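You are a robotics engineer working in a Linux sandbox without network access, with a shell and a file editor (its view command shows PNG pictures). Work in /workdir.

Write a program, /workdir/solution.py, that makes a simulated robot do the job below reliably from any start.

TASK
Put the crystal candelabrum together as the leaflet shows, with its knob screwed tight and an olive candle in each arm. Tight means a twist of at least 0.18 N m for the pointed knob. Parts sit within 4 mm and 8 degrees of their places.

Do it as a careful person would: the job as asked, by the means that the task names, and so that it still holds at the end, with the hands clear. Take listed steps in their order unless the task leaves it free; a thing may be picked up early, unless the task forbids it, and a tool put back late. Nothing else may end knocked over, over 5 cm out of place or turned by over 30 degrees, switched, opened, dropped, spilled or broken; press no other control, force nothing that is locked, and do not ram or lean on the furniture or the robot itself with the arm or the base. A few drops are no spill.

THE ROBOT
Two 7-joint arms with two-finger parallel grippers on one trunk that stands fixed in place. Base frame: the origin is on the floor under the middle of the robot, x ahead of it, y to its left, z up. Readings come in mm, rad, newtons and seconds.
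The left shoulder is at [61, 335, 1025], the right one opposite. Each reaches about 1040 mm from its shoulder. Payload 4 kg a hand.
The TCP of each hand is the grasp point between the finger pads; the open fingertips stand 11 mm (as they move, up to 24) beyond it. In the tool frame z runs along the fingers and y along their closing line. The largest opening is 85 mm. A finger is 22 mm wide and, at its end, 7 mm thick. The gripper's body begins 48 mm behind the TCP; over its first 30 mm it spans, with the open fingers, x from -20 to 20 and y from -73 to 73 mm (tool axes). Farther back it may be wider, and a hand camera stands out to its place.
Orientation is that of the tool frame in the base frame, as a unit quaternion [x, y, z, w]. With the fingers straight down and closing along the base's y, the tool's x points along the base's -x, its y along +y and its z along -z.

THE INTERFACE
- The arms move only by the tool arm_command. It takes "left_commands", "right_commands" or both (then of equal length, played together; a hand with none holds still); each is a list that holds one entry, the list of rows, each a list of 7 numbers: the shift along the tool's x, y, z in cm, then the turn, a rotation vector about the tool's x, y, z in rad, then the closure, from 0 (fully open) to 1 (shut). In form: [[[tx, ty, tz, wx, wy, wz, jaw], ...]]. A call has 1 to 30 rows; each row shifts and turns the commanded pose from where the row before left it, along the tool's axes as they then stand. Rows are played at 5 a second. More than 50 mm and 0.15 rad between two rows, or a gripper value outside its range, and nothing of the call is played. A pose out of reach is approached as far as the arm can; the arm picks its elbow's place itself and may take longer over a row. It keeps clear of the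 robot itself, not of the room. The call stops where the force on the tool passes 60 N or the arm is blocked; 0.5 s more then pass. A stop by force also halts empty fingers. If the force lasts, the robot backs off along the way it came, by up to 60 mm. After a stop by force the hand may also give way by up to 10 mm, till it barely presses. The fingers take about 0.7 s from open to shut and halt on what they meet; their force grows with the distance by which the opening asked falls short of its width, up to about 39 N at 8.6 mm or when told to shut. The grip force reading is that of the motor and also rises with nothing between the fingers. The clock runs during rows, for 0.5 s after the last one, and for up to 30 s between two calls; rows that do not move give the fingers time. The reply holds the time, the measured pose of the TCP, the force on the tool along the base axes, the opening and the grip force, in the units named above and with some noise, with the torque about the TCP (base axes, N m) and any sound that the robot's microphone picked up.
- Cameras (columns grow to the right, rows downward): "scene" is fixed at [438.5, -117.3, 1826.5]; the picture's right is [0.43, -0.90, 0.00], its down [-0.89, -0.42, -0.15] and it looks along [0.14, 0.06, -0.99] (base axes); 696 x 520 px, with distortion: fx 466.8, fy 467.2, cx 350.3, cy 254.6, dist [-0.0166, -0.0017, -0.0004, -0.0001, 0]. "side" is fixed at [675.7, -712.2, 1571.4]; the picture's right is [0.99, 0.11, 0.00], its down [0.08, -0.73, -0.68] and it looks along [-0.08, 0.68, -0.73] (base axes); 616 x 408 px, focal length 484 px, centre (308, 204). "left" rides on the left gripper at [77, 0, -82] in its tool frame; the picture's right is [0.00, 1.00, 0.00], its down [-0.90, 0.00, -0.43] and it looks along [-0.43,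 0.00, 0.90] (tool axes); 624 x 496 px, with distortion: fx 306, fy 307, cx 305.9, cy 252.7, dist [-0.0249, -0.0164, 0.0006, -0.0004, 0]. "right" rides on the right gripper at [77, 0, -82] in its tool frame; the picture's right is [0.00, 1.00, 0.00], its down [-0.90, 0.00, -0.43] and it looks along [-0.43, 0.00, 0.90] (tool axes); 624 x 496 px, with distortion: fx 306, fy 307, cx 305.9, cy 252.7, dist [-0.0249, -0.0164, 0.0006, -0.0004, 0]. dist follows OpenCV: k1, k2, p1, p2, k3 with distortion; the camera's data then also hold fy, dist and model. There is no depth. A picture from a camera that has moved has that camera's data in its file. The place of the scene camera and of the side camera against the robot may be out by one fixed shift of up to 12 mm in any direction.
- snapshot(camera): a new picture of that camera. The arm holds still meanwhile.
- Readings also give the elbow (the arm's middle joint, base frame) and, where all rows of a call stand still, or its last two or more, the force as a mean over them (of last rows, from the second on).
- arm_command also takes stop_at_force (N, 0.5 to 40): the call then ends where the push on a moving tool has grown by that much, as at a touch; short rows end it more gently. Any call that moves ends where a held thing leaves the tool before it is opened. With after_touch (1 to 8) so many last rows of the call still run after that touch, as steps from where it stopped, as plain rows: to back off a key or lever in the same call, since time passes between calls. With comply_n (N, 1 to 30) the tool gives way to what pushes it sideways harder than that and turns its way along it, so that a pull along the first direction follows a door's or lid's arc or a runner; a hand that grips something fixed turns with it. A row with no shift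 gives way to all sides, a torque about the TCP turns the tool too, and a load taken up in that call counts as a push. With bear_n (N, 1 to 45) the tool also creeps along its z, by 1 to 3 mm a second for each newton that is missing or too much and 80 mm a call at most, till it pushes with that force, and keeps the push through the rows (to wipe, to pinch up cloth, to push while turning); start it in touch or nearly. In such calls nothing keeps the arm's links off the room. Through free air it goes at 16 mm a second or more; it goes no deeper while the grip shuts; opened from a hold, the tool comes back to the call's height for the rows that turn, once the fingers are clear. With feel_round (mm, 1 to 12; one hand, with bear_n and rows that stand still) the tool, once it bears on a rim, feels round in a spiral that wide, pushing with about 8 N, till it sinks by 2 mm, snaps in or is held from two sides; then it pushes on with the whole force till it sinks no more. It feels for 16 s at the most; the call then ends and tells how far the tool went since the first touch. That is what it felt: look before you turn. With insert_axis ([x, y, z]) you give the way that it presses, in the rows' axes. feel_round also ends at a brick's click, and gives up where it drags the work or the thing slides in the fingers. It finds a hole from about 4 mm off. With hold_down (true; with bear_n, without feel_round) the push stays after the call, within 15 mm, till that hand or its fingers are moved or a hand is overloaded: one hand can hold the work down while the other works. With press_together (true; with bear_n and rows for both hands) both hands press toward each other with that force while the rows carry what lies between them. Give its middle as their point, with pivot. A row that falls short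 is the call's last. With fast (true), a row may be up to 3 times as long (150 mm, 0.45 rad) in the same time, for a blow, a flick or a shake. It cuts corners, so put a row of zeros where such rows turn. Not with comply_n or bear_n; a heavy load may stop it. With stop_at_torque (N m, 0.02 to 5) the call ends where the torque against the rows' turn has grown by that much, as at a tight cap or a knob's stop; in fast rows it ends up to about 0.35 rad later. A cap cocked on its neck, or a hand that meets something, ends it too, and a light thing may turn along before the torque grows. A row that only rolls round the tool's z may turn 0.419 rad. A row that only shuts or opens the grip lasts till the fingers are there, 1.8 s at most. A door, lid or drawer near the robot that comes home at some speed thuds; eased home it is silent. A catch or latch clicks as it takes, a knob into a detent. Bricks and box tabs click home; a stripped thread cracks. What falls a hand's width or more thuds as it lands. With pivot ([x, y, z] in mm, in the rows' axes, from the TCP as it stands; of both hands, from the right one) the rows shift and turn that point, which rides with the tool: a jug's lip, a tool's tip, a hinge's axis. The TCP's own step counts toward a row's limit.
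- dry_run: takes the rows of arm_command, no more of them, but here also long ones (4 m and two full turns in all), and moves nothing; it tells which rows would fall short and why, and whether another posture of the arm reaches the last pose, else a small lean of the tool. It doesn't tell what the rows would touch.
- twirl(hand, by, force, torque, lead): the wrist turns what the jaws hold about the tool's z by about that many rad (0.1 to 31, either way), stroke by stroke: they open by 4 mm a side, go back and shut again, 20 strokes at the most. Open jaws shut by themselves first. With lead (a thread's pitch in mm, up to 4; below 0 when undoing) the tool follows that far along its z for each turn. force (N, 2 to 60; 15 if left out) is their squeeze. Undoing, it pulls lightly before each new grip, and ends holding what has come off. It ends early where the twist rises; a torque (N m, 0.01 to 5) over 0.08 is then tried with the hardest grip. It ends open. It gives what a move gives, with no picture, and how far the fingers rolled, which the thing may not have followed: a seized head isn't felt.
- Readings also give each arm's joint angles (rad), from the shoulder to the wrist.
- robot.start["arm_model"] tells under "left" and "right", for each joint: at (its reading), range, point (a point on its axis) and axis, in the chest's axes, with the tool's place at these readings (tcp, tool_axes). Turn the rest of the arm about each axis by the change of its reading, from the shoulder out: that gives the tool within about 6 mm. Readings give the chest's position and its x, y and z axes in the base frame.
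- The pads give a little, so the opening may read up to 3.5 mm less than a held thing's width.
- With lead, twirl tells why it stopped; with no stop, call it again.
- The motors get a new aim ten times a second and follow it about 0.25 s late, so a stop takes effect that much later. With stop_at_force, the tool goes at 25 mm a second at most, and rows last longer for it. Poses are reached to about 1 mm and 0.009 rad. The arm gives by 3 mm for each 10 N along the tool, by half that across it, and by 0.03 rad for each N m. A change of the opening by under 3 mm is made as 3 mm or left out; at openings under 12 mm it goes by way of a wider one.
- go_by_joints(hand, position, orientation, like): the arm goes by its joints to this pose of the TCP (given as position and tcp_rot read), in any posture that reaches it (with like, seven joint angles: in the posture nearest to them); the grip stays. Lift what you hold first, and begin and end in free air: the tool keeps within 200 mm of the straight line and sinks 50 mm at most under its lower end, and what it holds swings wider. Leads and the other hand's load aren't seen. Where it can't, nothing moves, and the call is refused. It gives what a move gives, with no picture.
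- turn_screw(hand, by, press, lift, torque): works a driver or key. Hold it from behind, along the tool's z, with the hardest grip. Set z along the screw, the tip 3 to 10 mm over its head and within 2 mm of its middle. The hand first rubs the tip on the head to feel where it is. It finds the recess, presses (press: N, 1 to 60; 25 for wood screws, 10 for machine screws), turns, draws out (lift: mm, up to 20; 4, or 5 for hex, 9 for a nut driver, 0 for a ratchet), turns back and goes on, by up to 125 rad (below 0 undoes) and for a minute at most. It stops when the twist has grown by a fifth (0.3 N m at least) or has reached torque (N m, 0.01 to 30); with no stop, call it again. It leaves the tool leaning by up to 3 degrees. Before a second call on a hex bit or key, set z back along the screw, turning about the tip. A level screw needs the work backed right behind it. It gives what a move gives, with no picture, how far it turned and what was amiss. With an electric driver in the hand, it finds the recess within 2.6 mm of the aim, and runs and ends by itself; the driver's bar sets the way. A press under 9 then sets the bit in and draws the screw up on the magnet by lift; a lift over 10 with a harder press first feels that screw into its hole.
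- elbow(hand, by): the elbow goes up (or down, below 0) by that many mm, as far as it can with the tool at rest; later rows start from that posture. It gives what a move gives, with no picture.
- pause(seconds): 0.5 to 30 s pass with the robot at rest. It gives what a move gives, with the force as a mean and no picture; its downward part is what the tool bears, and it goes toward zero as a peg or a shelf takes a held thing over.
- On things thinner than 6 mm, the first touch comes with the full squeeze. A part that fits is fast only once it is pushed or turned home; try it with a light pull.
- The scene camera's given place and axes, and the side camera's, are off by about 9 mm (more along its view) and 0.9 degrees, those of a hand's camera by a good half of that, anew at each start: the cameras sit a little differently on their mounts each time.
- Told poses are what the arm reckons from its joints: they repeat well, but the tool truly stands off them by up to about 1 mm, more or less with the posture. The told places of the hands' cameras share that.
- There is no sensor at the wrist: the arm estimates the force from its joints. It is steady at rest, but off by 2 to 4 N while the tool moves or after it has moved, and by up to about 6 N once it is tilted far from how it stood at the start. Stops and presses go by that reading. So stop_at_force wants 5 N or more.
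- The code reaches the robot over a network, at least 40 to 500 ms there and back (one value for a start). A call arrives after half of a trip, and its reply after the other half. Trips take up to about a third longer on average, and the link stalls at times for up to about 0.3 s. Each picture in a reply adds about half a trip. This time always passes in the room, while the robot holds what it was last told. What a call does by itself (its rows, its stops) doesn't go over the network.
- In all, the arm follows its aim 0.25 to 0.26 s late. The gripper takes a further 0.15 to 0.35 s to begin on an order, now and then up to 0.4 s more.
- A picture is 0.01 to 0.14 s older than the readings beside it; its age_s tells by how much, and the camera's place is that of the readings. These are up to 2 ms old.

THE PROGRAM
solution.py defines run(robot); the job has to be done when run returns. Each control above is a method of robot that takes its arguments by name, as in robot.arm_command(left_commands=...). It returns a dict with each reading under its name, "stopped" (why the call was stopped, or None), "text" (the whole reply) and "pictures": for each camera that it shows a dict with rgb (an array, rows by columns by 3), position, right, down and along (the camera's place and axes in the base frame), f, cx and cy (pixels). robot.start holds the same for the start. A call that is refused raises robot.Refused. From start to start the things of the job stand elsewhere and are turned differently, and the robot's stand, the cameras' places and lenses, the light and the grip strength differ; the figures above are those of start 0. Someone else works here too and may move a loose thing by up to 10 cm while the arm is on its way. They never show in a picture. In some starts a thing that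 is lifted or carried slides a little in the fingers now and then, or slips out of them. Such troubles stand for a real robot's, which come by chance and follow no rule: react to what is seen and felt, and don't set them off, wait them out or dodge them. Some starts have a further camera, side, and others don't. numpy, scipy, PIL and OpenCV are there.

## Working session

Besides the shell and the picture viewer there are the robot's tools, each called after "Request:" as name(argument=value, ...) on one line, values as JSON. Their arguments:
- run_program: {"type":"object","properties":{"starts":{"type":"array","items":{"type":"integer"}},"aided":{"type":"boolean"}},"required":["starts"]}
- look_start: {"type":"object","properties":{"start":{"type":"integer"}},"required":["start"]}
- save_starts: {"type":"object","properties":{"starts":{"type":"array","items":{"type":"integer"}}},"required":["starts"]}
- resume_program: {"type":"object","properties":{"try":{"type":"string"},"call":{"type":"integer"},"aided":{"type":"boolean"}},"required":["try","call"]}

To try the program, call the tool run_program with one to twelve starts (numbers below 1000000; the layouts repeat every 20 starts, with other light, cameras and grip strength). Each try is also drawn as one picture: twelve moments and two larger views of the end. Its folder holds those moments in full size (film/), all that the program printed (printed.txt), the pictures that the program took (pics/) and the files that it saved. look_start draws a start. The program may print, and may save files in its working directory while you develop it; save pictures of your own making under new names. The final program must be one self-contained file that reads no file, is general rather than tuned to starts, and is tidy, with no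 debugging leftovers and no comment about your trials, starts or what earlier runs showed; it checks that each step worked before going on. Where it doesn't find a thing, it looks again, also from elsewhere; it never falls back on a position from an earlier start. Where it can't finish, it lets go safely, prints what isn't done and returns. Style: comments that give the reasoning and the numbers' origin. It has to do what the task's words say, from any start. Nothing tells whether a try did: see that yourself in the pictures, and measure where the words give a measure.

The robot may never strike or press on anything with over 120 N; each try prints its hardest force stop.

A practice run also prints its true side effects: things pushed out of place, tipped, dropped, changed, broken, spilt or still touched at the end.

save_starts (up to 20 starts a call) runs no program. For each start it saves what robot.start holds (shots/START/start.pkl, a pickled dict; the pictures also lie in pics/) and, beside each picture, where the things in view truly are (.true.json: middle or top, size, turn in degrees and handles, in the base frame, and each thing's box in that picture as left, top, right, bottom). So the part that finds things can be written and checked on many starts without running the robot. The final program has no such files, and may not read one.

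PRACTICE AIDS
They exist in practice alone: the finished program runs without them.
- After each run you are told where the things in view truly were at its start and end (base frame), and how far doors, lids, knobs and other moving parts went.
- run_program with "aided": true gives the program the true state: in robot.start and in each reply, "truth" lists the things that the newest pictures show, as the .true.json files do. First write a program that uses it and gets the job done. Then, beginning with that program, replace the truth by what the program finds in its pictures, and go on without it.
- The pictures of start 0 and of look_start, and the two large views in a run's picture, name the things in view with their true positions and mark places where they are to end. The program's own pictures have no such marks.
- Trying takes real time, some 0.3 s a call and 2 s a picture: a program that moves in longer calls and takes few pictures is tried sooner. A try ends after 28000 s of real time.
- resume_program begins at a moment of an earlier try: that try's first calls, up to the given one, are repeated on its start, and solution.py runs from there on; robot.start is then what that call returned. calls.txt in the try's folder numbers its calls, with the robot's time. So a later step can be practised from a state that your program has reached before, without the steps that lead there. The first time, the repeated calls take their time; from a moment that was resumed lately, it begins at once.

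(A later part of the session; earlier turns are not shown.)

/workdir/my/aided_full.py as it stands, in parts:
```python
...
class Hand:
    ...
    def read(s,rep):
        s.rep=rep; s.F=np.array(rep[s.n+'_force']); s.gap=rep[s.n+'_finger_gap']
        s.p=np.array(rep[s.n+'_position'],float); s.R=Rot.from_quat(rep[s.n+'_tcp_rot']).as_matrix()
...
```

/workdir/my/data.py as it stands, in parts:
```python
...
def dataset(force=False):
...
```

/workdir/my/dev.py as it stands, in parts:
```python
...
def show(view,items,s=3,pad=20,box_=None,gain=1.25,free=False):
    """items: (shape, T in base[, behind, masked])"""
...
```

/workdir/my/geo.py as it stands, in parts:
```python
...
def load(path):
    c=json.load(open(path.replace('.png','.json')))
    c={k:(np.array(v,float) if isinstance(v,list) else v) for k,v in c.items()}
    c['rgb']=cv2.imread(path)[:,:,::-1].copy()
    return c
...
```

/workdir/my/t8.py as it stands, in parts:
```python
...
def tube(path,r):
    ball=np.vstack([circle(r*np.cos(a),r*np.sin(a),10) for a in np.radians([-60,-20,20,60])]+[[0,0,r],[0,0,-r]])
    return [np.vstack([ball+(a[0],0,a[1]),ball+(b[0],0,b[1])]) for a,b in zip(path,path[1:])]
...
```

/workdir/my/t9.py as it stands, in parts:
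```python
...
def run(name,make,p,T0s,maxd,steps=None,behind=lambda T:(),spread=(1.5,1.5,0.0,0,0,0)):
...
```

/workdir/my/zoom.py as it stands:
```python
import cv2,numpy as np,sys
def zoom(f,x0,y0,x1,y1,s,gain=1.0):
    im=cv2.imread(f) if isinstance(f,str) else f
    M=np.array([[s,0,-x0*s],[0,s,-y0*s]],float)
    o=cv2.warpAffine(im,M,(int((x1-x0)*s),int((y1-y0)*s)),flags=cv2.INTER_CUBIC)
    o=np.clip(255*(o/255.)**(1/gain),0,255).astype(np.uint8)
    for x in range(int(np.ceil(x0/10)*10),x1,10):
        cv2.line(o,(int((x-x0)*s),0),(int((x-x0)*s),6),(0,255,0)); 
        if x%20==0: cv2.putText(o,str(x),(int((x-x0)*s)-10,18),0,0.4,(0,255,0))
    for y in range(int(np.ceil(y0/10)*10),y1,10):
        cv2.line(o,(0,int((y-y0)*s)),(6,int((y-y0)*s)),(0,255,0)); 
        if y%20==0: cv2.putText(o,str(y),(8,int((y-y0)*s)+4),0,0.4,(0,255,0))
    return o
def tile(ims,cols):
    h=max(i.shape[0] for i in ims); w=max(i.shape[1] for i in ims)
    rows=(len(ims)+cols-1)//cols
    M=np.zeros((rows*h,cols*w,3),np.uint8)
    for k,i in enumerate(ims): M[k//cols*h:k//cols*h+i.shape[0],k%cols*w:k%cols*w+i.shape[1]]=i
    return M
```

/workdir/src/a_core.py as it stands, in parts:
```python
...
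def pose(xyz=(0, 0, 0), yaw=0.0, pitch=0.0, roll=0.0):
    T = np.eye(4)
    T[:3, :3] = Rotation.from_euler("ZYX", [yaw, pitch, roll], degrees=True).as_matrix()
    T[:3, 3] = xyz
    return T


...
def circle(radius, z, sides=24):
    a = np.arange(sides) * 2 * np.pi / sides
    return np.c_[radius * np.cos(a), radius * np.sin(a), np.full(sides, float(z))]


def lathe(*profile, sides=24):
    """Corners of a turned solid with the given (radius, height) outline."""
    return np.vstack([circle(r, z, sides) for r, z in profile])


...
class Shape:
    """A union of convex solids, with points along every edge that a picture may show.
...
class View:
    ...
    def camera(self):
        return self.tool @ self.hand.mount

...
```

```bash
cd /workdir; cat my/dev.py my/t3.py my/t6.py my/data.py
```

```text
import sys,glob,json,os,time,pickle; sys.path.insert(0,'/workdir/my')
for _f in sorted(glob.glob('/workdir/src/[a-z]_*.py')): exec(compile(open(_f).read(),_f,'exec'))
from geo import load
from zoom import tile
np.set_printoptions(suppress=True,precision=2,linewidth=200)
class FakeHand:
    def __init__(s,side,run=None):
        s.side=side; s.calibrated=False
        T=np.eye(4); a=np.radians(25.35); T[:3,:3]=np.array([[0,1,0],[-np.cos(a),0,-np.sin(a)],[-np.sin(a),0,np.cos(a)]]).T; T[:3,3]=[77,0,-82]
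        s.told_mount=T; s.mount=T.copy()
def pics(run,side): return sorted(glob.glob(f'/workdir/runs/{run}/pics/*_{side}.png'))
def show(view,items,s=3,pad=20,box_=None,gain=1.25,free=False):
    """items: (shape, T in base[, behind, masked])"""
    U=[view.edges(it[0],inverse(view.camera)@it[1],*it[2:])[1] for it in items]; uv=np.vstack(U) if U else np.zeros((0,2))
    if box_ is None and not len(uv): box_=(0,0,624/s,496/s)
    x0,y0,x1,y1=box_ if box_ else (*np.maximum(uv.min(0)-pad,0),*np.minimum(uv.max(0)+pad,[624,496]))
    im=(255*(np.clip(view.rgb,0,255)/255)**(1/gain))[:,:,::-1].astype(np.uint8).copy()
    if free: im[...,2]=np.where(view.free>0,im[...,2],np.minimum(im[...,2].astype(int)+50,255))
    o=cv2.warpAffine(im,np.array([[s,0,-x0*s],[0,s,-y0*s]],float),(max(10,int((x1-x0)*s)),max(10,int((y1-y0)*s))),flags=cv2.INTER_CUBIC)
    for p in (uv-[x0,y0])*s:
        if np.all(abs(p)<5000): cv2.circle(o,(int(round(p[0]*8)),int(round(p[1]*8))),7,(0,255,0),-1,cv2.LINE_AA,3)
    return o
def label(im,t): cv2.putText(im,t,(2,12),0,0.42,(0,255,255),1); return im
from dev import *
import re
def survey(run,side,use_tcp=True):
    L=[l for l in open(f'runs/{run}/printed.txt') if 'None' in l]; k=side=='right'; H=FakeHand(side); vs=[]
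    for l,f in zip(L,pics(run,side)[1:]):
        v=View(H,load(f),float(l.split()[-2+k]))
        if use_tcp: v.tool[:3,3]=eval(re.findall(r'\[.*?\]',l)[k])
        vs.append(v)
    return H,vs
BASE=Shape([box((-55,55),(-55,55),(0,18)),lathe((45,18),(45,19),(16,36),sides=48),box((-4,4),(-4,4),(36,145)),lathe((2.5,145),(2.5,158.5))],spacing=3)
HUB=Shape([box((-29,29),(-11,11),(0,22)),box((-11,11),(-29,29),(0,22))],[oblong(0,0,4.45,4.45,22)]+[oblong(s*21.5,0,4.8,2.7,22) for s in (-1,1)]+[oblong(0,s*21.5,2.7,4.8,22) for s in (-1,1)])
MAT=Shape([box((-175.5,175.5),(-361.5,361.5),(-10,0))],spacing=12)
def calib(H,vs,mat=True,reaches=(16,12,8,5,3,2,2)):
    B=pose((605,-10,745)); M=pose((694.5,-9.5,745))
    def mount(x): return H.told_mount@step(x[:6])
    items=[]
    for v in vs:
        items.append((v,BASE,lambda x,v=v:inverse(v.tool@mount(x))@B@step([*x[6:9],0,0,x[9]]),(),True))
        if mat: items.append((v,MAT,lambda x,v=v:inverse(v.tool@mount(x))@M@step([*x[10:12],x[8],0,0,x[12]]),(),True))
    x,s=fit_edges(items,[5,5,8,1,1,1,10,10,10,5]+([10,10,5] if mat else [0,0,0]),reaches)
    H.mount=mount(x); H.calibrated=True
    return x,s,B@step([*x[6:9],0,0,x[9]]),M@step([*x[10:12],x[8],0,0,x[12]])
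if __name__=='__main__':
  for run in ('012_start23','012_start24','012_start25'):
    for side in ('left','right'):
        for use in (False,True):
            H,vs=survey(run,side,use); t=time.time(); x,s,B,M=calib(H,vs); print(run,side,use,x,round(s,3),round(time.time()-t,1))
  cv2.imwrite('my/a.png',tile([show(v,[(BASE,B)],3) for v in vs],3))
from t3 import *
def pad_faces(gap,dz=0):
    tip=fingertip(gap)+dz
    return Shape([box((10,11),(s*(gap/2+1.65),s*(gap/2+6.85)),(tip-38.6,tip-4)) for s in (-1,1)],spacing=1.5)
class Flat(Shape):
    def __init__(s,loops,spacing):
        P=[];T=[]
        for l in loops:
            for a,b in zip(l,np.roll(l,-1,0)):
                n=max(1,round(np.linalg.norm(b-a)/spacing)); P+=list(a+(b-a)*((np.arange(n)+.5)/n)[:,None]); T+=[(b-a)/np.linalg.norm(b-a)]*n
        s.P=np.array(P); s.T=np.array(T)
    def edges(s,eye): return s.P,s.T
def pad_faces(gap):
    tip=fingertip(gap)
    return Flat([np.array([[11,s*(gap/2+a),tip-b] for a,b in ((1.65,3.9),(6.85,3.9),(6.85,38.5),(1.65,38.5))]) for s in (-1,1)],1.5)
def cal(H,vs,lit,mat,base=BASE):
    B=pose((605,-10,745)); M=pose((694.5,-9.5,745)); x0=np.zeros(15); H.calibrated=False
    for stage in (0,1):
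        for v in vs: v.__dict__.pop('free',None)
        mount=lambda x:H.told_mount@step((x+x0)[:6]); items=[]
        Bx=lambda x:B@step([*(x+x0)[6:9],0,0,(x+x0)[9]])
        for k,v in enumerate(vs):
            items.append((v,base,lambda x,v=v:inverse(v.tool@mount(x))@Bx(x),(),True))
            if mat: items.append((v,MAT,lambda x,v=v:inverse(v.tool@mount(x))@M@step([*(x+x0)[10:12],(x+x0)[8],0,0,(x+x0)[12]]),(),True))
            if stage and k in lit: items.append((v,pad_faces(v.gap),lambda x:inverse(mount(x)),(),False))
        x,s=fit_edges(items,[5,5,8,1,1,1,10,10,10,5]+([10,10,5] if mat else [0,0,0])+[0,0],(8,5,3,2,2) if stage else (16,12,8,5,3))
        H.mount=mount(x); H.calibrated=True; x0=x0+x
    return x0,s
if __name__=='__main__':
 for run in ('012_start23','012_start24','012_start25'):
  for side in ('left','right'):
    H,vs=survey(run,side,True); ref,s=cal(H,vs,(1,2,3,5),True); m=H.mount; print(run,side,ref[:10],round(s,2))
    for name,ks,lit,mat in (('all nomat',range(6),(1,2,3,5),0),('124 nomat',(1,2,4),(0,1),0),('1245 nomat',(1,2,4,5),(0,1,3),0),('1245 mat',(1,2,4,5),(0,1,3),1),('12 nomat',(1,2),(0,1),0)):
        H.mount=H.told_mount; x,s=cal(H,[vs[k] for k in ks],lit,mat)
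        e=[apply(H.mount@inverse(m),p)-p for p in ([0,0,20.],[-60,0,150.])]
        print('     %-11s'%name,(x-ref)[:10],'at tips',e[0],'at 150',e[1])
from t8 import *
def views013(run,side):
    fs=pics(run,side)[1:]; H=FakeHand(side); k=side=='right'
    names=(('large','ring'),('arm','small'),('arm2','knob'),('hub','candle')); opens=((66.4,66.4),(42.3,52.3),(42.3,46),(76,36)); shut=((44.4,0),(20.8,30.4),(20.8,26.3),(58,12.8))
    tags=[('s1',85.1),('s2',85.1)]
    extra=len(fs)-14-2*k
    for j in range(4):
        tags+=[('pre '+names[j][k],opens[j][k])]*(1+(extra if j==3 else 0))+[('lift '+names[j][k],shut[j][k]),('carry '+names[j][k],shut[j][k])]
    if k: tags+=[('over candle',12.8),('touch candle',12.8)]
    vs=[]
    for f,(t,g) in zip(fs,tags):
        v=View(H,load(f),g); v.tag=t; v.file=f; vs.append(v)
    return H,vs
def dataset(force=False):
    P='/workdir/my/mounts.pkl'; M=pickle.load(open(P,'rb')) if os.path.exists(P) and not force else {}; D={}
    for run in ['012_start%d'%i for i in (23,24,25)]+['013_start%d'%i for i in range(26,32)]:
        for side in ('left','right'):
            if run[2]=='2':
                H,vs=survey(run,side); use=vs; lit=(1,2,3,5)
                for i,v in enumerate(vs): v.tag='v%d'%i
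            else: H,vs=views013(run,side); use=[v for v in vs if v.tag[0] in 'sp' or v.tag.startswith('carry')]; lit=(0,1)
            if (run,side) not in M:
                x,s=cal(H,use,lit,False); M[run,side]=H.mount,pose((605,-10,745))@step([*x[6:9],0,0,x[9]]); print(run,side,x[:10],round(s,2))
            H.mount,H.base=M[run,side]; H.calibrated=True
            for v in vs: v.__dict__.pop('free',None); v.run=run
            D[run,side]=vs
    pickle.dump(M,open(P,'wb')); return D
if __name__=='__main__': dataset(True)
```

```bash
cd /workdir && cat my/t8.py my/t9.py my/geo.py my/zoom.py; cat my/base1.py my/aided.py
```

```text
from t6 import *
def tube(path,r):
    ball=np.vstack([circle(r*np.cos(a),r*np.sin(a),10) for a in np.radians([-60,-20,20,60])]+[[0,0,r],[0,0,-r]])
    return [np.vstack([ball+(a[0],0,a[1]),ball+(b[0],0,b[1])]) for a,b in zip(path,path[1:])]
def mk():
    S={}
    S['large']=Shape([lathe((13,0),(22,12),(24,26),(22,40),(13,52),sides=8)])
    S['small']=Shape([lathe((9,0),(15,8),(16.5,18),(15,28),(9,36),sides=8)])
    S['knob']=Shape([lathe((13.5,0),(13.5,15),(0.5,36),sides=12)])
    S['ring']=Shape([lathe((24,0),(24,10),sides=12)],[circle(12,10,12)])
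    S['candle']=Shape([lathe((6.5,0),(6.5,108),(1.5,119)),lathe((0.8,119),(0.8,125),sides=8)])
    S['arm']=Shape([lathe((10.75,44),(10.75,71))+(66,0,0),lathe((15,42),(15,44))+(66,0,0),box((-4.5,4.5),(-2.5,2.5),(0,19.5)),box((-5,5),(-3,3),(19.5,27.5))]+tube([(0,24.5),(14,29.2),(22,25.5),(40,11.4),(53,12),(64,21.5),(66,39)],3),[circle(7,71)+(66,0,0)])
    return S
def V0(n,side):
    m,B=pickle.load(open('my/c0.pkl','rb'))[side]; H=FakeHand(side); H.mount=m; H.calibrated=True
    return View(H,load(f'runs/004_start0/pics/{n:03d}_{side}.png'),85.3)
def rectify(v,o,eu,ev,u0,u1,v0,v1,s,gain=1.4,step=5):
    U,W=np.meshgrid(u0+np.arange(int((u1-u0)*s))/s, v1-np.arange(int((v1-v0)*s))/s)
    P=np.array(o,float)+U[...,None]*np.array(eu,float)+W[...,None]*np.array(ev,float)
    im=sample(v.rgb,v.project(P))[...,::-1]; im=(255*(np.clip(im,0,255)/255.)**(1/gain)).astype(np.uint8).copy(); g=im.copy()
    for u in range(int(np.ceil(u0/step)*step),int(u1)+1,step): cv2.line(g,(int((u-u0)*s),0),(int((u-u0)*s),9999),(0,255,0))
    for w in range(int(np.ceil(v0/step)*step),int(v1)+1,step): cv2.line(g,(0,int((v1-w)*s)),(9999,int((v1-w)*s)),(0,255,0))
    im=cv2.addWeighted(im,.85,g,.15,0)
    for u in range(int(np.ceil(u0/10)*10),int(u1)+1,10): cv2.putText(im,str(u),(int((u-u0)*s)-8,12),0,0.4,(0,255,255))
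    for w in range(int(np.ceil(v0/10)*10),int(v1)+1,10): cv2.putText(im,str(w),(0,int((v1-w)*s)+4),0,0.4,(0,255,255))
    return im
from rect import hcat,vcat
if __name__=='__main__':
    S=mk(); L=lambda n:V0(n,'left'); R=lambda n:V0(n,'right'); d=np.array([-.7,.4,0]); e=np.array([-.1,1.,.5])
    arm=pose(d+(565,305,748.5),-90,2.7)
    ims=[show(L(18),[(S['large'],pose(d+(670,125,745)))],4,gain=1.6),show(L(20),[(S['large'],pose(d+(670,125,745)))],4,gain=1.6),show(L(34),[(S['large'],pose(d+(670,125,745)))],5,gain=1.6),show(L(34),[(S['small'],pose(d+(660,-135,745)))],6,gain=1.6),
      show(R(42),[(S['knob'],pose(e+(575,-135,745)))],6,gain=1.6),show(R(49),[(S['ring'],pose(e+(792,-220,745)))],3.5,gain=1.8),show(R(49),[(S['ring'],pose(e+(792,-315,745)))],3.5,gain=1.8),show(R(42),[(S['ring'],pose(e+(710,-220,745)))],5,gain=1.6),
      show(L(26),[(S['arm'],arm)],3.5),show(L(24),[(S['arm'],arm)],3.5),show(R(39),[(S['candle'],pose(e+(560,-310,745)))],4.5,gain=1.6),show(R(45),[(S['candle'],pose(e+(625,-310,745)))],3.5,gain=1.6)]
    cv2.imwrite('my/a.png',vcat([hcat(ims[i:i+4]) for i in (0,4,8)]))
from data import *
D=dataset(); 
V4=[V0(n,'left') for n in (18,20,24,26,30,32,34)]+[V0(n,'right') for n in (39,42,45,49)]
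for v in V4: v.hand.base=pickle.load(open('my/c0.pkl','rb'))[v.hand.side][1]
allv=V4+[v for k,vs in D.items() for v in vs if v.tag[0] in 'vs' or (v.tag[:3]=='pre' and (k[1]=='left' and v.tag[4:] in('large','arm') or k[1]=='right' and v.tag[4:]=='ring'))]
def run(name,make,p,T0s,maxd,steps=None,behind=lambda T:(),spread=(1.5,1.5,0.0,0,0,0)):
    p=np.array(p,float); obs=[]
    for v in allv:
        for T0 in T0s:
            T=shifted(T0,v.hand.base[:3,3]-(605,-10,745)); S=None
            c=apply(T,[0,0,10.]); uv=v.project(c)
            if np.linalg.norm(c-v.camera[:3,3])<maxd and sample(v.free,uv[None])[0]>.5 and 40<uv[0]<584 and uv[1]>40: obs.append([v,T])
    obs=obs[:45]
    def score(p):
        S=make(p); sc=[]
        for v,T in obs:
            _,uv,n=v.edges(S,inverse(v.camera)@T,behind(T))
            if len(uv)>10: o,st=v.nearest_edges(uv,n,2); sc.append(np.mean(st**2/(st**2+9)*np.exp(-o**2/1.0)))
        return np.mean(sc)
    for it in range(4):
        S=make(p)
        for o in obs:
            v,T=o; x,s=fit_edges([(v,S,lambda x:inverse(v.camera)@T@step(x),behind(T),True)],spread,(4,3,2)); o[1]=T@step(x)
        best=score(p)
        for i in range(len(p)):
            for d in (1,-1):
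                while True:
                    q=p.copy(); q[i]+=d*(steps[i] if steps else 1)*(1,.5,.3,.15)[it]; s=score(q)
                    if s>best: best,p=s,q
                    else: break
        print(name,len(obs),p,round(best,3),flush=True)
    S=make(p); obs.sort(key=lambda o:np.linalg.norm(o[0].camera[:3,3]-o[1][:3,3]))
    return [cv2.resize(im,None,fx=330/max(im.shape[:2]),fy=330/max(im.shape[:2])) for im in [show(v,[(S,T,behind(T))],4,10,gain=1.5) for v,T in obs[:12:2]]]
bead=lambda H:lambda p:Shape([lathe((p[0],0),(p[1],p[2]),(p[1],H-p[2]),(p[0],H),sides=8)])
BLOCK=Shape([box((-12.5,12.5),(-12.5,12.5),(0,22))])
ims=[]
if 'a' in sys.argv[1]:
  ims+=run('large',bead(52),[15,24,15],[pose((670,125,745))],260)
  ims+=run('small',bead(36),[10,16.5,10],[pose((660,-135,745))],330)
  ims+=run('knob',lambda p:Shape([lathe((p[3],0),(p[0],2),(p[0],p[1]),(0.4,p[2]),sides=12)]),[13.5,15,36,13.5],[pose((575,-135,745))],300)
  ims+=run('ring',lambda p:Shape([lathe((p[0],0),(p[1],p[2]),(p[1],10),sides=12)],[circle(p[3],10,12)]),[17,24,7,12],[pose((x,y,745)) for x in (710,792) for y in (-220,-315)],260)
if 'b' in sys.argv[1]:
  ims+=run('candle',lambda p:Shape([lathe((p[0],22),(p[0],p[1]),(p[2],p[3])),lathe((0.7,p[3]),(0.7,p[4]),sides=8)]),[6.5,112,2,125,131],[pose((x,y,745)) for x in (560,625) for y in (-230,-310)],300,[.3,2,1,1,1],spread=(1.5,1.5,0,1,1,0))
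  ims+=run('cup',lambda p:Shape([lathe((p[0],p[1]),(p[0],p[2]))+(p[6],0,0),lathe((p[3],p[1]-p[4]),(p[3],p[1]))+(p[6],0,0),box((-p[7],p[7]),(-p[8],p[8]),(19,p[9]))]+tube([(0,24.5),(14,29.2),(22,25.5),(40,11.4),(53,12),(64,21.5),(66,39)],3),[circle(p[5],p[2])+(p[6],0,0)]),[10.5,44,71,15,2,7,65,5,3,27],[pose((x,305,748.5),-90,2.7) for x in (565,627)],260,[.4,1,1,.5,.5,.4,.5,.5,.4,1],spread=(1.5,1.5,0,0,0,1))
cv2.imwrite('my/a.png' if 'a' in sys.argv[1] else 'my/b.png',tile(ims,6))
import json, numpy as np, cv2
def load(path):
    c=json.load(open(path.replace('.png','.json')))
    c={k:(np.array(v,float) if isinstance(v,list) else v) for k,v in c.items()}
    c['rgb']=cv2.imread(path)[:,:,::-1].copy()
    return c
def KD(c):
    return np.array([[c['f'],0,c['cx']],[0,c.get('fy',c['f']),c['cy']],[0,0,1.]]), np.array(c.get('dist',[0,0,0,0,0]),float)
def Rm(c): return np.array([c['right'],c['down'],c['along']])
def ray(c,uv):
    K,D=KD(c); p=cv2.undistortPoints(np.array(uv,float).reshape(-1,1,2),K,D).reshape(-1,2)
    d=np.c_[p,np.ones(len(p))]@Rm(c); return d/np.linalg.norm(d,axis=1,keepdims=True)
def onz(c,uv,z):
    d=ray(c,uv); return c['position']+d*((z-c['position'][2])/d[:,2])[:,None]
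def proj(c,P):
    K,D=KD(c); q=(np.array(P,float).reshape(-1,3)-c['position'])@Rm(c).T
    return cv2.projectPoints(q,np.zeros(3),np.zeros(3),K,D)[0].reshape(-1,2)
def tri(obs):
    A=np.zeros((3,3));b=np.zeros(3)
    for c,uv in obs:
        d=ray(c,uv)[0];M=np.eye(3)-np.outer(d,d);A+=M;b+=M@c['position']
    return np.linalg.solve(A,b)
import cv2,numpy as np,sys
def zoom(f,x0,y0,x1,y1,s,gain=1.0):
    im=cv2.imread(f) if isinstance(f,str) else f
    M=np.array([[s,0,-x0*s],[0,s,-y0*s]],float)
    o=cv2.warpAffine(im,M,(int((x1-x0)*s),int((y1-y0)*s)),flags=cv2.INTER_CUBIC)
    o=np.clip(255*(o/255.)**(1/gain),0,255).astype(np.uint8)
    for x in range(int(np.ceil(x0/10)*10),x1,10):
        cv2.line(o,(int((x-x0)*s),0),(int((x-x0)*s),6),(0,255,0)); 
        if x%20==0: cv2.putText(o,str(x),(int((x-x0)*s)-10,18),0,0.4,(0,255,0))
    for y in range(int(np.ceil(y0/10)*10),y1,10):
        cv2.line(o,(0,int((y-y0)*s)),(6,int((y-y0)*s)),(0,255,0)); 
        if y%20==0: cv2.putText(o,str(y),(8,int((y-y0)*s)+4),0,0.4,(0,255,0))
    return o
def tile(ims,cols):
    h=max(i.shape[0] for i in ims); w=max(i.shape[1] for i in ims)
    rows=(len(ims)+cols-1)//cols
    M=np.zeros((rows*h,cols*w,3),np.uint8)
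    for k,i in enumerate(ims): M[k//cols*h:k//cols*h+i.shape[0],k%cols*w:k%cols*w+i.shape[1]]=i
    return M
import numpy as np, cv2, pickle
from scipy.spatial.transform import Rotation as Rot
np.set_printoptions(suppress=True,precision=1,linewidth=200)
DOWN = np.array([[-1.,0,0],[0,1,0],[0,0,-1]])
def Rz(a): return Rot.from_euler('z',a,degrees=True).as_matrix()
def Ry(a): return Rot.from_euler('y',a,degrees=True).as_matrix()
def Rx(a): return Rot.from_euler('x',a,degrees=True).as_matrix()
def O(yaw,tilt=0): return Rz(yaw)@Ry(tilt)@DOWN
UP=np.array([0,0,1.]); A=lambda *a:np.array(a,float)
class Hand:
    def __init__(s,robot,name,jaw=None):
        s.r=robot; s.n=name; s.read(robot.start); s.jaw=1-s.gap/85.3 if jaw is None else jaw; s.jaw=max(s.jaw,0); s.sync()
        y=s.R[:,1]; a=np.degrees(np.arctan2(-y[0],y[1])); s.yaw=(a+30)%360-30 if name=='left' else (a-30)%360-330
    def read(s,rep):
        s.rep=rep; s.F=np.array(rep[s.n+'_force']); s.gap=rep[s.n+'_finger_gap']
        s.p=np.array(rep[s.n+'_position'],float); s.R=Rot.from_quat(rep[s.n+'_tcp_rot']).as_matrix()
    def sync(s): s.cp=s.p; s.Rc=s.R
    def rows(s,p0,R0,p,R,step=40.,turn=0.14):
        p=np.array(p,float); w=Rot.from_matrix(R0.T@R).as_rotvec()
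        n=max(1,int(np.ceil(max(np.linalg.norm(p-p0)/step,np.linalg.norm(w)/turn))))
        return [[float(v) for v in [*((R0@Rot.from_rotvec(w*i/n).as_matrix()).T@(p-p0)/n/10),*(w/n),s.jaw]] for i in range(n)]
    def still(s,n=1): return [[0.]*6+[s.jaw]]*n
    def send(s,rows,**kw):
        for i in range(0,len(rows),30):
            rep=s.r.arm_command(**{s.n+'_commands':[rows[i:i+30]]},**kw); s.read(rep)
            if rep['stopped']: print('   stopped',rep['stopped'][:110]); break
        extra=[l for l in rep['text'].split('\n') if not l.startswith(('left','right','time','chest','stopped'))]
        if extra: print('   ',extra)
        return rep
    def go(s,p,yaw=None,tilt=None,step=40.,fine=False,**kw):
        p=np.array(p,float); rows=[]; p0,R0=s.cp,s.Rc
        if yaw is None: R=s.Rc; rows=s.rows(p0,R0,p,R,step)
        else:
            R=O(yaw,tilt or 0); n=int(abs(yaw-s.yaw)//100)+1
            for i in range(1,n+1):
                pi,Ri=s.cp+(p-s.cp)*i/n,O(s.yaw+(yaw-s.yaw)*i/n,tilt or 0); rows+=s.rows(p0,R0,pi,Ri,step); p0,R0=pi,Ri
            s.yaw=yaw
        s.Rc=R; s.cp=p
        s.send(rows+(s.still(2) if not kw else []),**kw)
        if s.rep['stopped'] or np.linalg.norm(s.p-p)>8: s.cp=s.p
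        elif not kw and np.linalg.norm(s.p-p)>1.0: s.sync()
        for k in range(4 if fine else 0):
            if np.linalg.norm(s.p-p)<0.35: break
            s.send(s.rows(s.p,s.R,p,R)+s.still(2))
        if kw or np.linalg.norm(s.p-p)>2.5: print(s.n[0],'go',p,'err',s.p-p,np.degrees(Rot.from_matrix(s.R@R.T).as_rotvec()),'F',s.F,'gap',s.gap,'t',s.rep['time'])
    def grip(s,gap):
        s.jaw=float(np.clip(1-gap/85.3,0,1)); s.send(s.still(1)); s.send(s.still(2)); print('grip',s.gap,s.rep[s.n+'_gripper_force'],'F',s.F) if gap==0 else 0
    def snap(s,name=None,cam=None):
        rep=s.r.snapshot(camera=cam or s.n)
        if name: print('   truth',[(t['centre'],t['yaw'],t['tilt']) for t in rep.get('truth',[]) if name in t['name']])
        return rep['pictures'][cam or s.n]
    def feel(s,n=8,r=3,**kw):
        p=s.p; s.send(s.still(2),bear_n=n,feel_round=r,insert_axis=[float(v) for v in s.R.T@-UP],**kw); s.cp=s.p; print('feel',s.p-p,s.p,'F',s.F,s.rep['time'])
def truth(H,name,near,tag,exp=None):
    rep=H.r.snapshot(camera=H.n); T=[t for t in rep.get('truth',[]) if name in t['name']]
    if not T: print('  ',tag,name,'not seen'); return None
    t=min(T,key=lambda t:np.linalg.norm(np.array(t['centre'])-near)); d=np.array(t['centre'])-near
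    print('  ',tag,name,'off',d,t['yaw'],t['tilt'],'gap',H.gap,'!!!!' if np.linalg.norm(d)>3.5 else '')
    return d
def job(H,name,c,g,yaw,tilt,gap,to,phi,above,hi,R0=None):
    print('==',name,H.rep['time'])
    g=np.array(g); H.go([*H.cp[:2],max(H.cp[2],hi-30)]); H.go([*g[:2],hi-30],yaw,tilt); H.grip(gap); H.go(g+[0,0,70])
    d=truth(H,name,c,'pre')
    if d is not None and np.linalg.norm(d)>3.5: g=g+d; c=c+d; H.go(g+[0,0,70]); truth(H,name,c,'pre2')
    o=g-c
    if R0 is not None:
        H.send(H.rows(H.cp,H.Rc,H.cp,R0@H.Rc)); H.Rc=R0@H.Rc; o=R0.T@o
    H.go(g,fine=True); H.grip(0); H.go(g+[0,0,30],step=6); truth(H,name,H.p-o,'lift')
    H.go([*g[:2],hi],yaw,tilt); o=Rz(phi)@o; t=to+o
    H.go([*t[:2],hi],yaw+phi,tilt); H.go(t+[0,0,above+6],fine=True)
    d=truth(H,name,H.p-o,'over')
    if H.gap<3: return False
    if d is not None and np.linalg.norm(d)>2.2: t=t-d; H.go(t+[0,0,above+6],fine=True)
    H.go(t+[0,0,-4 if 'knob' not in name else -1],step=3,stop_at_force=6)
    if H.p[2]>t[2]+2.5: H.feel()
    if 'knob' in name:
        for i in range(5):
            r=H.r.twirl(hand=H.n,by=31,force=20,torque=0.27,lead=1.0); H.read(r); print('twirl',r['text'].split('rolled')[-1].split('\n'),H.p,r['time'])
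            if r['stopped']: break
        y=H.R[:,1]; H.yaw=(np.degrees(np.arctan2(-y[0],y[1]))-30)%360-330; H.sync(); H.jaw=1-H.gap/85.3
    else: H.grip(gap)
    H.go(H.p-(45 if tilt>22 or tilt<-22 else 30)*H.R[:,2]); truth(H,name,to,'done')
    return True
def run(robot):
    L=Hand(robot,'left'); R=Hand(robot,'right')
    R.go([400,-400,1050])
    B=A(604.7,-9.7,745)
    c=A(670,125,771); job(L,'large',c,c-10*O(157.5,30)[:,2],157.5,30,66,B+[0,0,62],0,123,975)
    c=A(575,125,756); job(L,'hub',c,c-12*O(180,25)[:,2]+[0,0,2],180,25,76,B+[0,0,99],0,71,975)
    L.go([450,350,1000],90,0)
    c=A(660,-135,763); job(R,'small',c,c-12*O(-157.5,20)[:,2],-157.5,20,52,B+[0,0,128],0,49,975)
    c=A(575,-135,763); job(R,'knob',c,c+[0,0,8.5],-165,0,46,B+[0,0,170],0,7,975)
    R.go(R.p+[0,0,40]); R.go([420,-350,1050],-90,0)
    for x,phi,yaw,tilt in ((565,90,0,20),(751,0,180,20),(689,-180,180,0),(627,-90,180,0)):
        c=A(x,266,781); g=c+Rx(2.7)@(A(0,-28,35.5)+[0,0,-24+(1 if not tilt else 4)]-24*O(yaw,tilt)[:,2])
        job(L,'arm',c,g,yaw,tilt,42,B+Rz(phi)@A(0,-59.5,126),phi,20,1015,Rx(2.7))
    L.go(L.p+[0,0,40]); L.go([420,380,1050],90,0)
    for c,cup,yaw,tilt,phi in ((A(792,-220,750),A(87.5,0,0),-165,20,0),(A(792,-315,750),A(0,87.5,0),-165,20,30),(A(710,-220,750),A(0,-87.5,0),-135,0,0),(A(710,-315,750),A(-87.5,0,0),-135,0,0)):
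        g=c+[0,0,-5+1.5+11*np.sin(np.radians(tilt))]-22*O(yaw,tilt)[:,2]
        job(R,'ring',c,g,yaw,tilt,66,B+cup+[0,0,139],phi,26,985)
    for c,cup,yaw,tilt,phi in ((A(560,-310,807.5),A(87.5,0,0),-20,-30,90),(A(560,-230,807.5),A(0,87.5,0),-20,-30,30),(A(625,-310,807.5),A(0,-87.5,0),-20,-30,60),(A(625,-230,807.5),A(-87.5,0,0),-20,-30,30)):
        g=c+[0,0,30]-12*O(yaw,tilt)[:,2]
        job(R,'olive',c,g,yaw,tilt,36,B+cup+[0,0,139+62.5],phi,22,1120)
    R.go(R.p+[0,0,60]); R.go([420,-350,1100])
```

View /workdir/start0/pics/000_side.png

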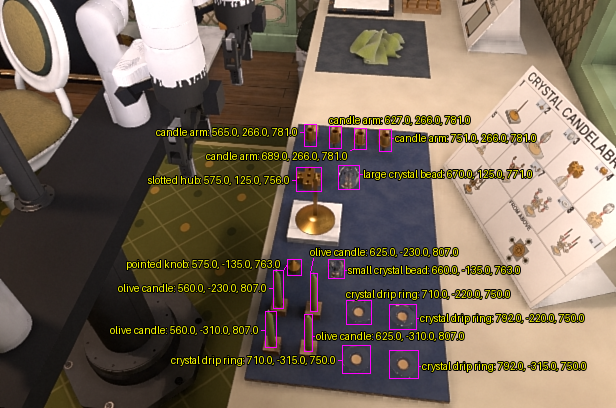

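View /workdir/start0/pics/000_scene.png

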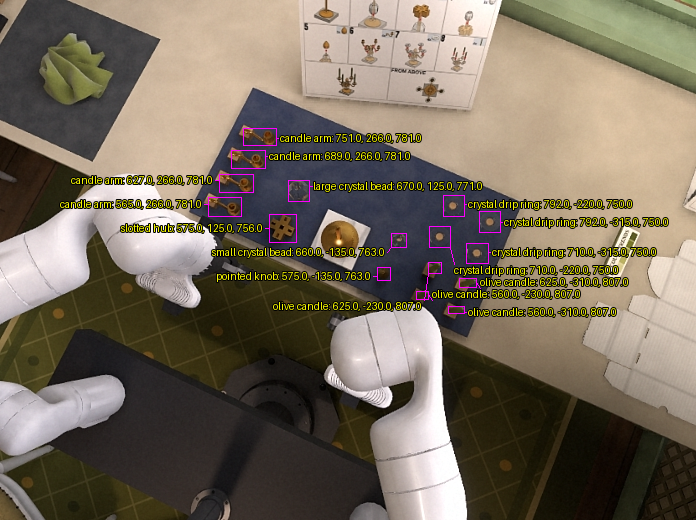

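```bash
cd /workdir && cat > my/t10.py <<'EOF'
exec(open('my/t9.py').read().split("ims=[]")[0])
def arm(p):
    r,h0,h1,rf,bore,x,hx,hy,ht=p[:9]; q=p[9:]
    path=[(0,24.5),(q[0],q[1]),(q[2],q[3]),(q[4],q[5]),(q[6],q[7]),(q[8],q[9]),(x,41)]
    return Shape([lathe((r,h0),(r,h1))+(x,0,0),lathe((rf,h0-2),(rf,h0))+(x,0,0),box((-hx,hx),(-hy,hy),(19,ht))]+tube(path,q[10]),[circle(bore,h1)+(x,0,0)])
ims=run('arm',arm,[10.5,44,71,15,7,65,5,3,27, 14,29.2,22,25.5,40,11.4,53,12,64,21.5,3],[pose((x,305,748.5),-90,2.7) for x in (565,627)],240,[.4,1,1,.5,.4,.5,.5,.4,1]+[1]*10+[.3],spread=(1.5,1.5,0,0,0,1))
cv2.imwrite('my/b.png',tile([cv2.resize(i,None,fx=1.5,fy=1.5) for i in ims],3))
EOF
time timeout 560 python3 my/t10.py
```

```text
arm 3 [10.5 44.  71.  15.   6.6 65.   5.5  3.8 27.  15.  30.2 22.  25.5 40.  11.4 53.  12.  65.  22.5  3.3] 0.587
arm 3 [10.3  46.   71.   15.25  6.6  65.    5.75  3.8  27.   15.   30.2  22.   25.5  39.5  11.4  54.5  12.   65.   22.5   3.45] 0.693
arm 3 [10.3  46.   71.   15.25  6.6  65.    5.75  4.04 27.3  14.7  30.2  22.   25.5  39.5  11.7  53.9  12.   64.7  22.5   3.45] 0.712
arm 3 [10.3  46.   71.   15.1   6.6  65.    5.6   4.1  27.15 14.55 30.2  21.7  25.5  39.35 11.7  53.9  12.   64.7  22.65  3.45] 0.723
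real	0m25.529s
user	0m25.242s
sys	0m0.405s
```

View /workdir/my/b.png

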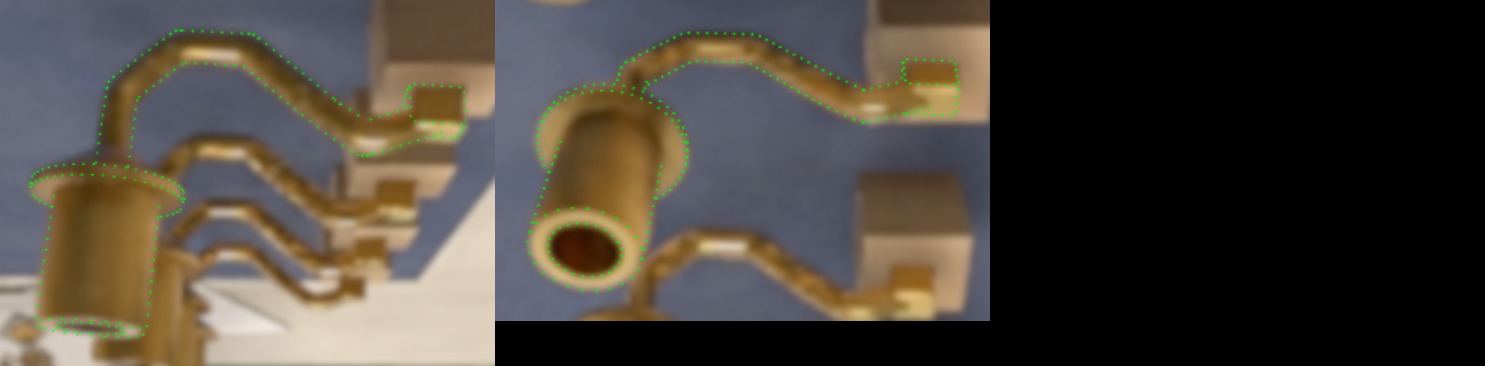

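```bash
cd /workdir && python3 - <<'EOF'
import json,glob
f=sorted(glob.glob('shots/*/pics/*side.true.json'))[0]; d=json.load(open(f)); 
for t in (d if isinstance(d,list) else d.get('things',d)): print(t)
EOF
grep -n "" runs/011_start1/calls.txt | sed -n '135,175p' | cut -c1-150
```

```text
{'name': 'large crystal bead', 'centre': [670.0, 125.0, 771.0], 'size': [48.0, 48.0, 52.0], 'yaw': -90.0, 'tilt': 0, 'foot_top_z': [745.0, 797.0], 'box': [338, 165, 359, 189]}
{'name': 'small crystal bead', 'centre': [660.0, -135.0, 763.0], 'size': [33.0, 33.0, 36.0], 'yaw': -90.0, 'tilt': 0, 'foot_top_z': [745.0, 781.0], 'box': [328, 259, 344, 278]}
{'name': 'slotted hub', 'centre': [575.0, 125.0, 756.0], 'size': [58.0, 58.0, 22.0], 'yaw': -90.0, 'tilt': 0, 'foot_top_z': [745.0, 767.0], 'box': [296, 167, 321, 191]}
{'name': 'candle arm', 'centre': [751.0, 266.0, 781.0], 'size': [86.0, 30.0, 71.0], 'yaw': -90.0, 'tilt': 3, 'foot_top_z': [744.0, 818.0], 'box': [379, 129, 391, 151]}
{'name': 'candle arm', 'centre': [689.0, 266.0, 781.0], 'size': [86.0, 30.0, 71.0], 'yaw': -90.0, 'tilt': 3, 'foot_top_z': [744.0, 818.0], 'box': [354, 128, 366, 149]}
{'name': 'candle arm', 'centre': [627.0, 266.0, 781.0], 'size': [86.0, 30.0, 71.0], 'yaw': -90.0, 'tilt': 3, 'foot_top_z': [744.0, 818.0], 'box': [329, 126, 341, 148]}
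{'name': 'candle arm', 'centre': [565.0, 266.0, 781.0], 'size': [86.0, 30.0, 71.0], 'yaw': -90.0, 'tilt': 3, 'foot_top_z': [744.0, 818.0], 'box': [304, 124, 316, 146]}
{'name': 'crystal drip ring', 'centre': [710.0, -220.0, 750.0], 'size': [48.0, 48.0, 10.0], 'yaw': -90.0, 'tilt': 0, 'foot_top_z': [745.0, 755.0], 'box': [346, 300, 371, 324]}
{'name': 'crystal drip ring', 'centre': [710.0, -315.0, 750.0], 'size': [48.0, 48.0, 10.0], 'yaw': -90.0, 'tilt': 0, 'foot_top_z': [745.0, 755.0], 'box': [342, 345, 370, 373]}
{'name': 'crystal drip ring', 'centre': [792.0, -220.0, 750.0], 'size': [48.0, 48.0, 10.0], 'yaw': -90.0, 'tilt': 0, 'foot_top_z': [745.0, 755.0], 'box': [389, 304, 416, 329]}
{'name': 'crystal drip ring', 'centre': [792.0, -315.0, 750.0], 'size': [48.0, 48.0, 10.0], 'yaw': -90.0, 'tilt': 0, 'foot_top_z': [745.0, 755.0], 'box': [389, 350, 418, 378]}
{'name': 'olive candle', 'centre': [560.0, -230.0, 807.0], 'size': [13.0, 13.0, 125.0], 'yaw': -90.0, 'tilt': 0, 'foot_top_z': [745.0, 870.0], 'box': [273, 270, 283, 308]}
{'name': 'olive candle', 'centre': [560.0, -310.0, 807.0], 'size': [13.0, 13.0, 125.0], 'yaw': -90.0, 'tilt': 0, 'foot_top_z': [745.0, 870.0], 'box': [265, 311, 276, 347]}
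{'name': 'olive candle', 'centre': [625.0, -230.0, 807.0], 'size': [13.0, 13.0, 125.0], 'yaw': -90.0, 'tilt': 0, 'foot_top_z': [745.0, 870.0], 'box': [310, 273, 317, 311]}
{'name': 'olive candle', 'centre': [625.0, -310.0, 807.0], 'size': [13.0, 13.0, 125.0], 'yaw': -90.0, 'tilt': 0, 'foot_top_z': [745.0, 870.0], 'box': [304, 314, 312, 351]}
{'name': 'pointed knob', 'centre': [575.0, -135.0, 763.0], 'size': [27.0, 27.0, 36.0], 'yaw': -90.0, 'tilt': 0, 'foot_top_z': [745.0, 781.0], 'box': [287, 259, 301, 275]}
135:135 418.9 s arm_command
136:136 420.1 s arm_command
137:137 421.9 s arm_command
138:138 422.1 s snapshot
139:139 423.2 s arm_command
140:140 424.8 s arm_command
141:141 426.1 s arm_command
142:142 427.5 s arm_command
143:143 428.9 s arm_command
144:144 430.9 s arm_command
145:145 432.1 s arm_command
146:146 434.2 s arm_command
147:147 434.5 s snapshot
148:148 436.8 s arm_command
149:149 439.9 s arm_command
150:150 441.5 s arm_command
151:151 442.9 s arm_command
152:152 444.2 s arm_command
153:153 445.6 s arm_command
154:154 447.1 s arm_command
155:155 447.3 s snapshot
156:156 450.7 s arm_command
157:157 452.1 s arm_command
158:158 453.2 s arm_command
159:159 454.6 s arm_command
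160:160 454.8 s snapshot
161:161 456.5 s arm_command
162:162 459.5 s arm_command
163:163 460.4 s arm_command
164:164 461.6 s arm_command
165:165 463.4 s arm_command
166:166 463.6 s snapshot
167:167 464.8 s arm_command
168:168 466.4 s arm_command
169:169 467.8 s arm_command
170:170 469.1 s arm_command
171:171 470.5 s arm_command
172:172 471.8 s arm_command
173:173 473.2 s arm_command
174:174 474.4 s arm_command
175:175 476.5 s arm_command
```

```bash
cd /workdir && cat > my/t11.py <<'EOF'
from data import *
D=dataset()
ims=[]
for run in ('012_start23','012_start24','012_start25'):
    for side in ('left','right'):
        vs=D[run,side]
        ims+= [cv2.resize(show(vs[k],[],1,box_=(0,0,624,496),gain=1.3),None,fx=.62,fy=.62,interpolation=cv2.INTER_AREA) for k in (0,1,2,4,5)] if run=='012_start24' or side=='right' else []
cv2.imwrite('my/a.png',tile(ims,5))
for v in D['012_start23','left']: print(v.tool[:3,3], v.camera[:3,3], v.camera[:3,2])
EOF
python3 my/t11.py
```

```text
[ 430.2  170.2 1079.6] [ 321.39  171.64 1121.43] [ 0.77 -0.01 -0.64]
[600.  199.8 999.6] [ 598.01  161.85 1109.81] [ 0.01  0.01 -1.  ]
[ 540.3  149.9 1000.4] [ 577.01  148.28 1111.04] [ 0.    0.01 -1.  ]
[690.2 259.6 999.7] [ 727.47  258.42 1110.16] [-0.  0. -1.]
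[620.4 200.1 999.9] [ 621.84  304.71 1051.35] [-0.   -0.71 -0.7 ]
[600.  149.6 959.8] [ 658.01  205.38 1044.15] [-0.3  -0.29 -0.91]
```

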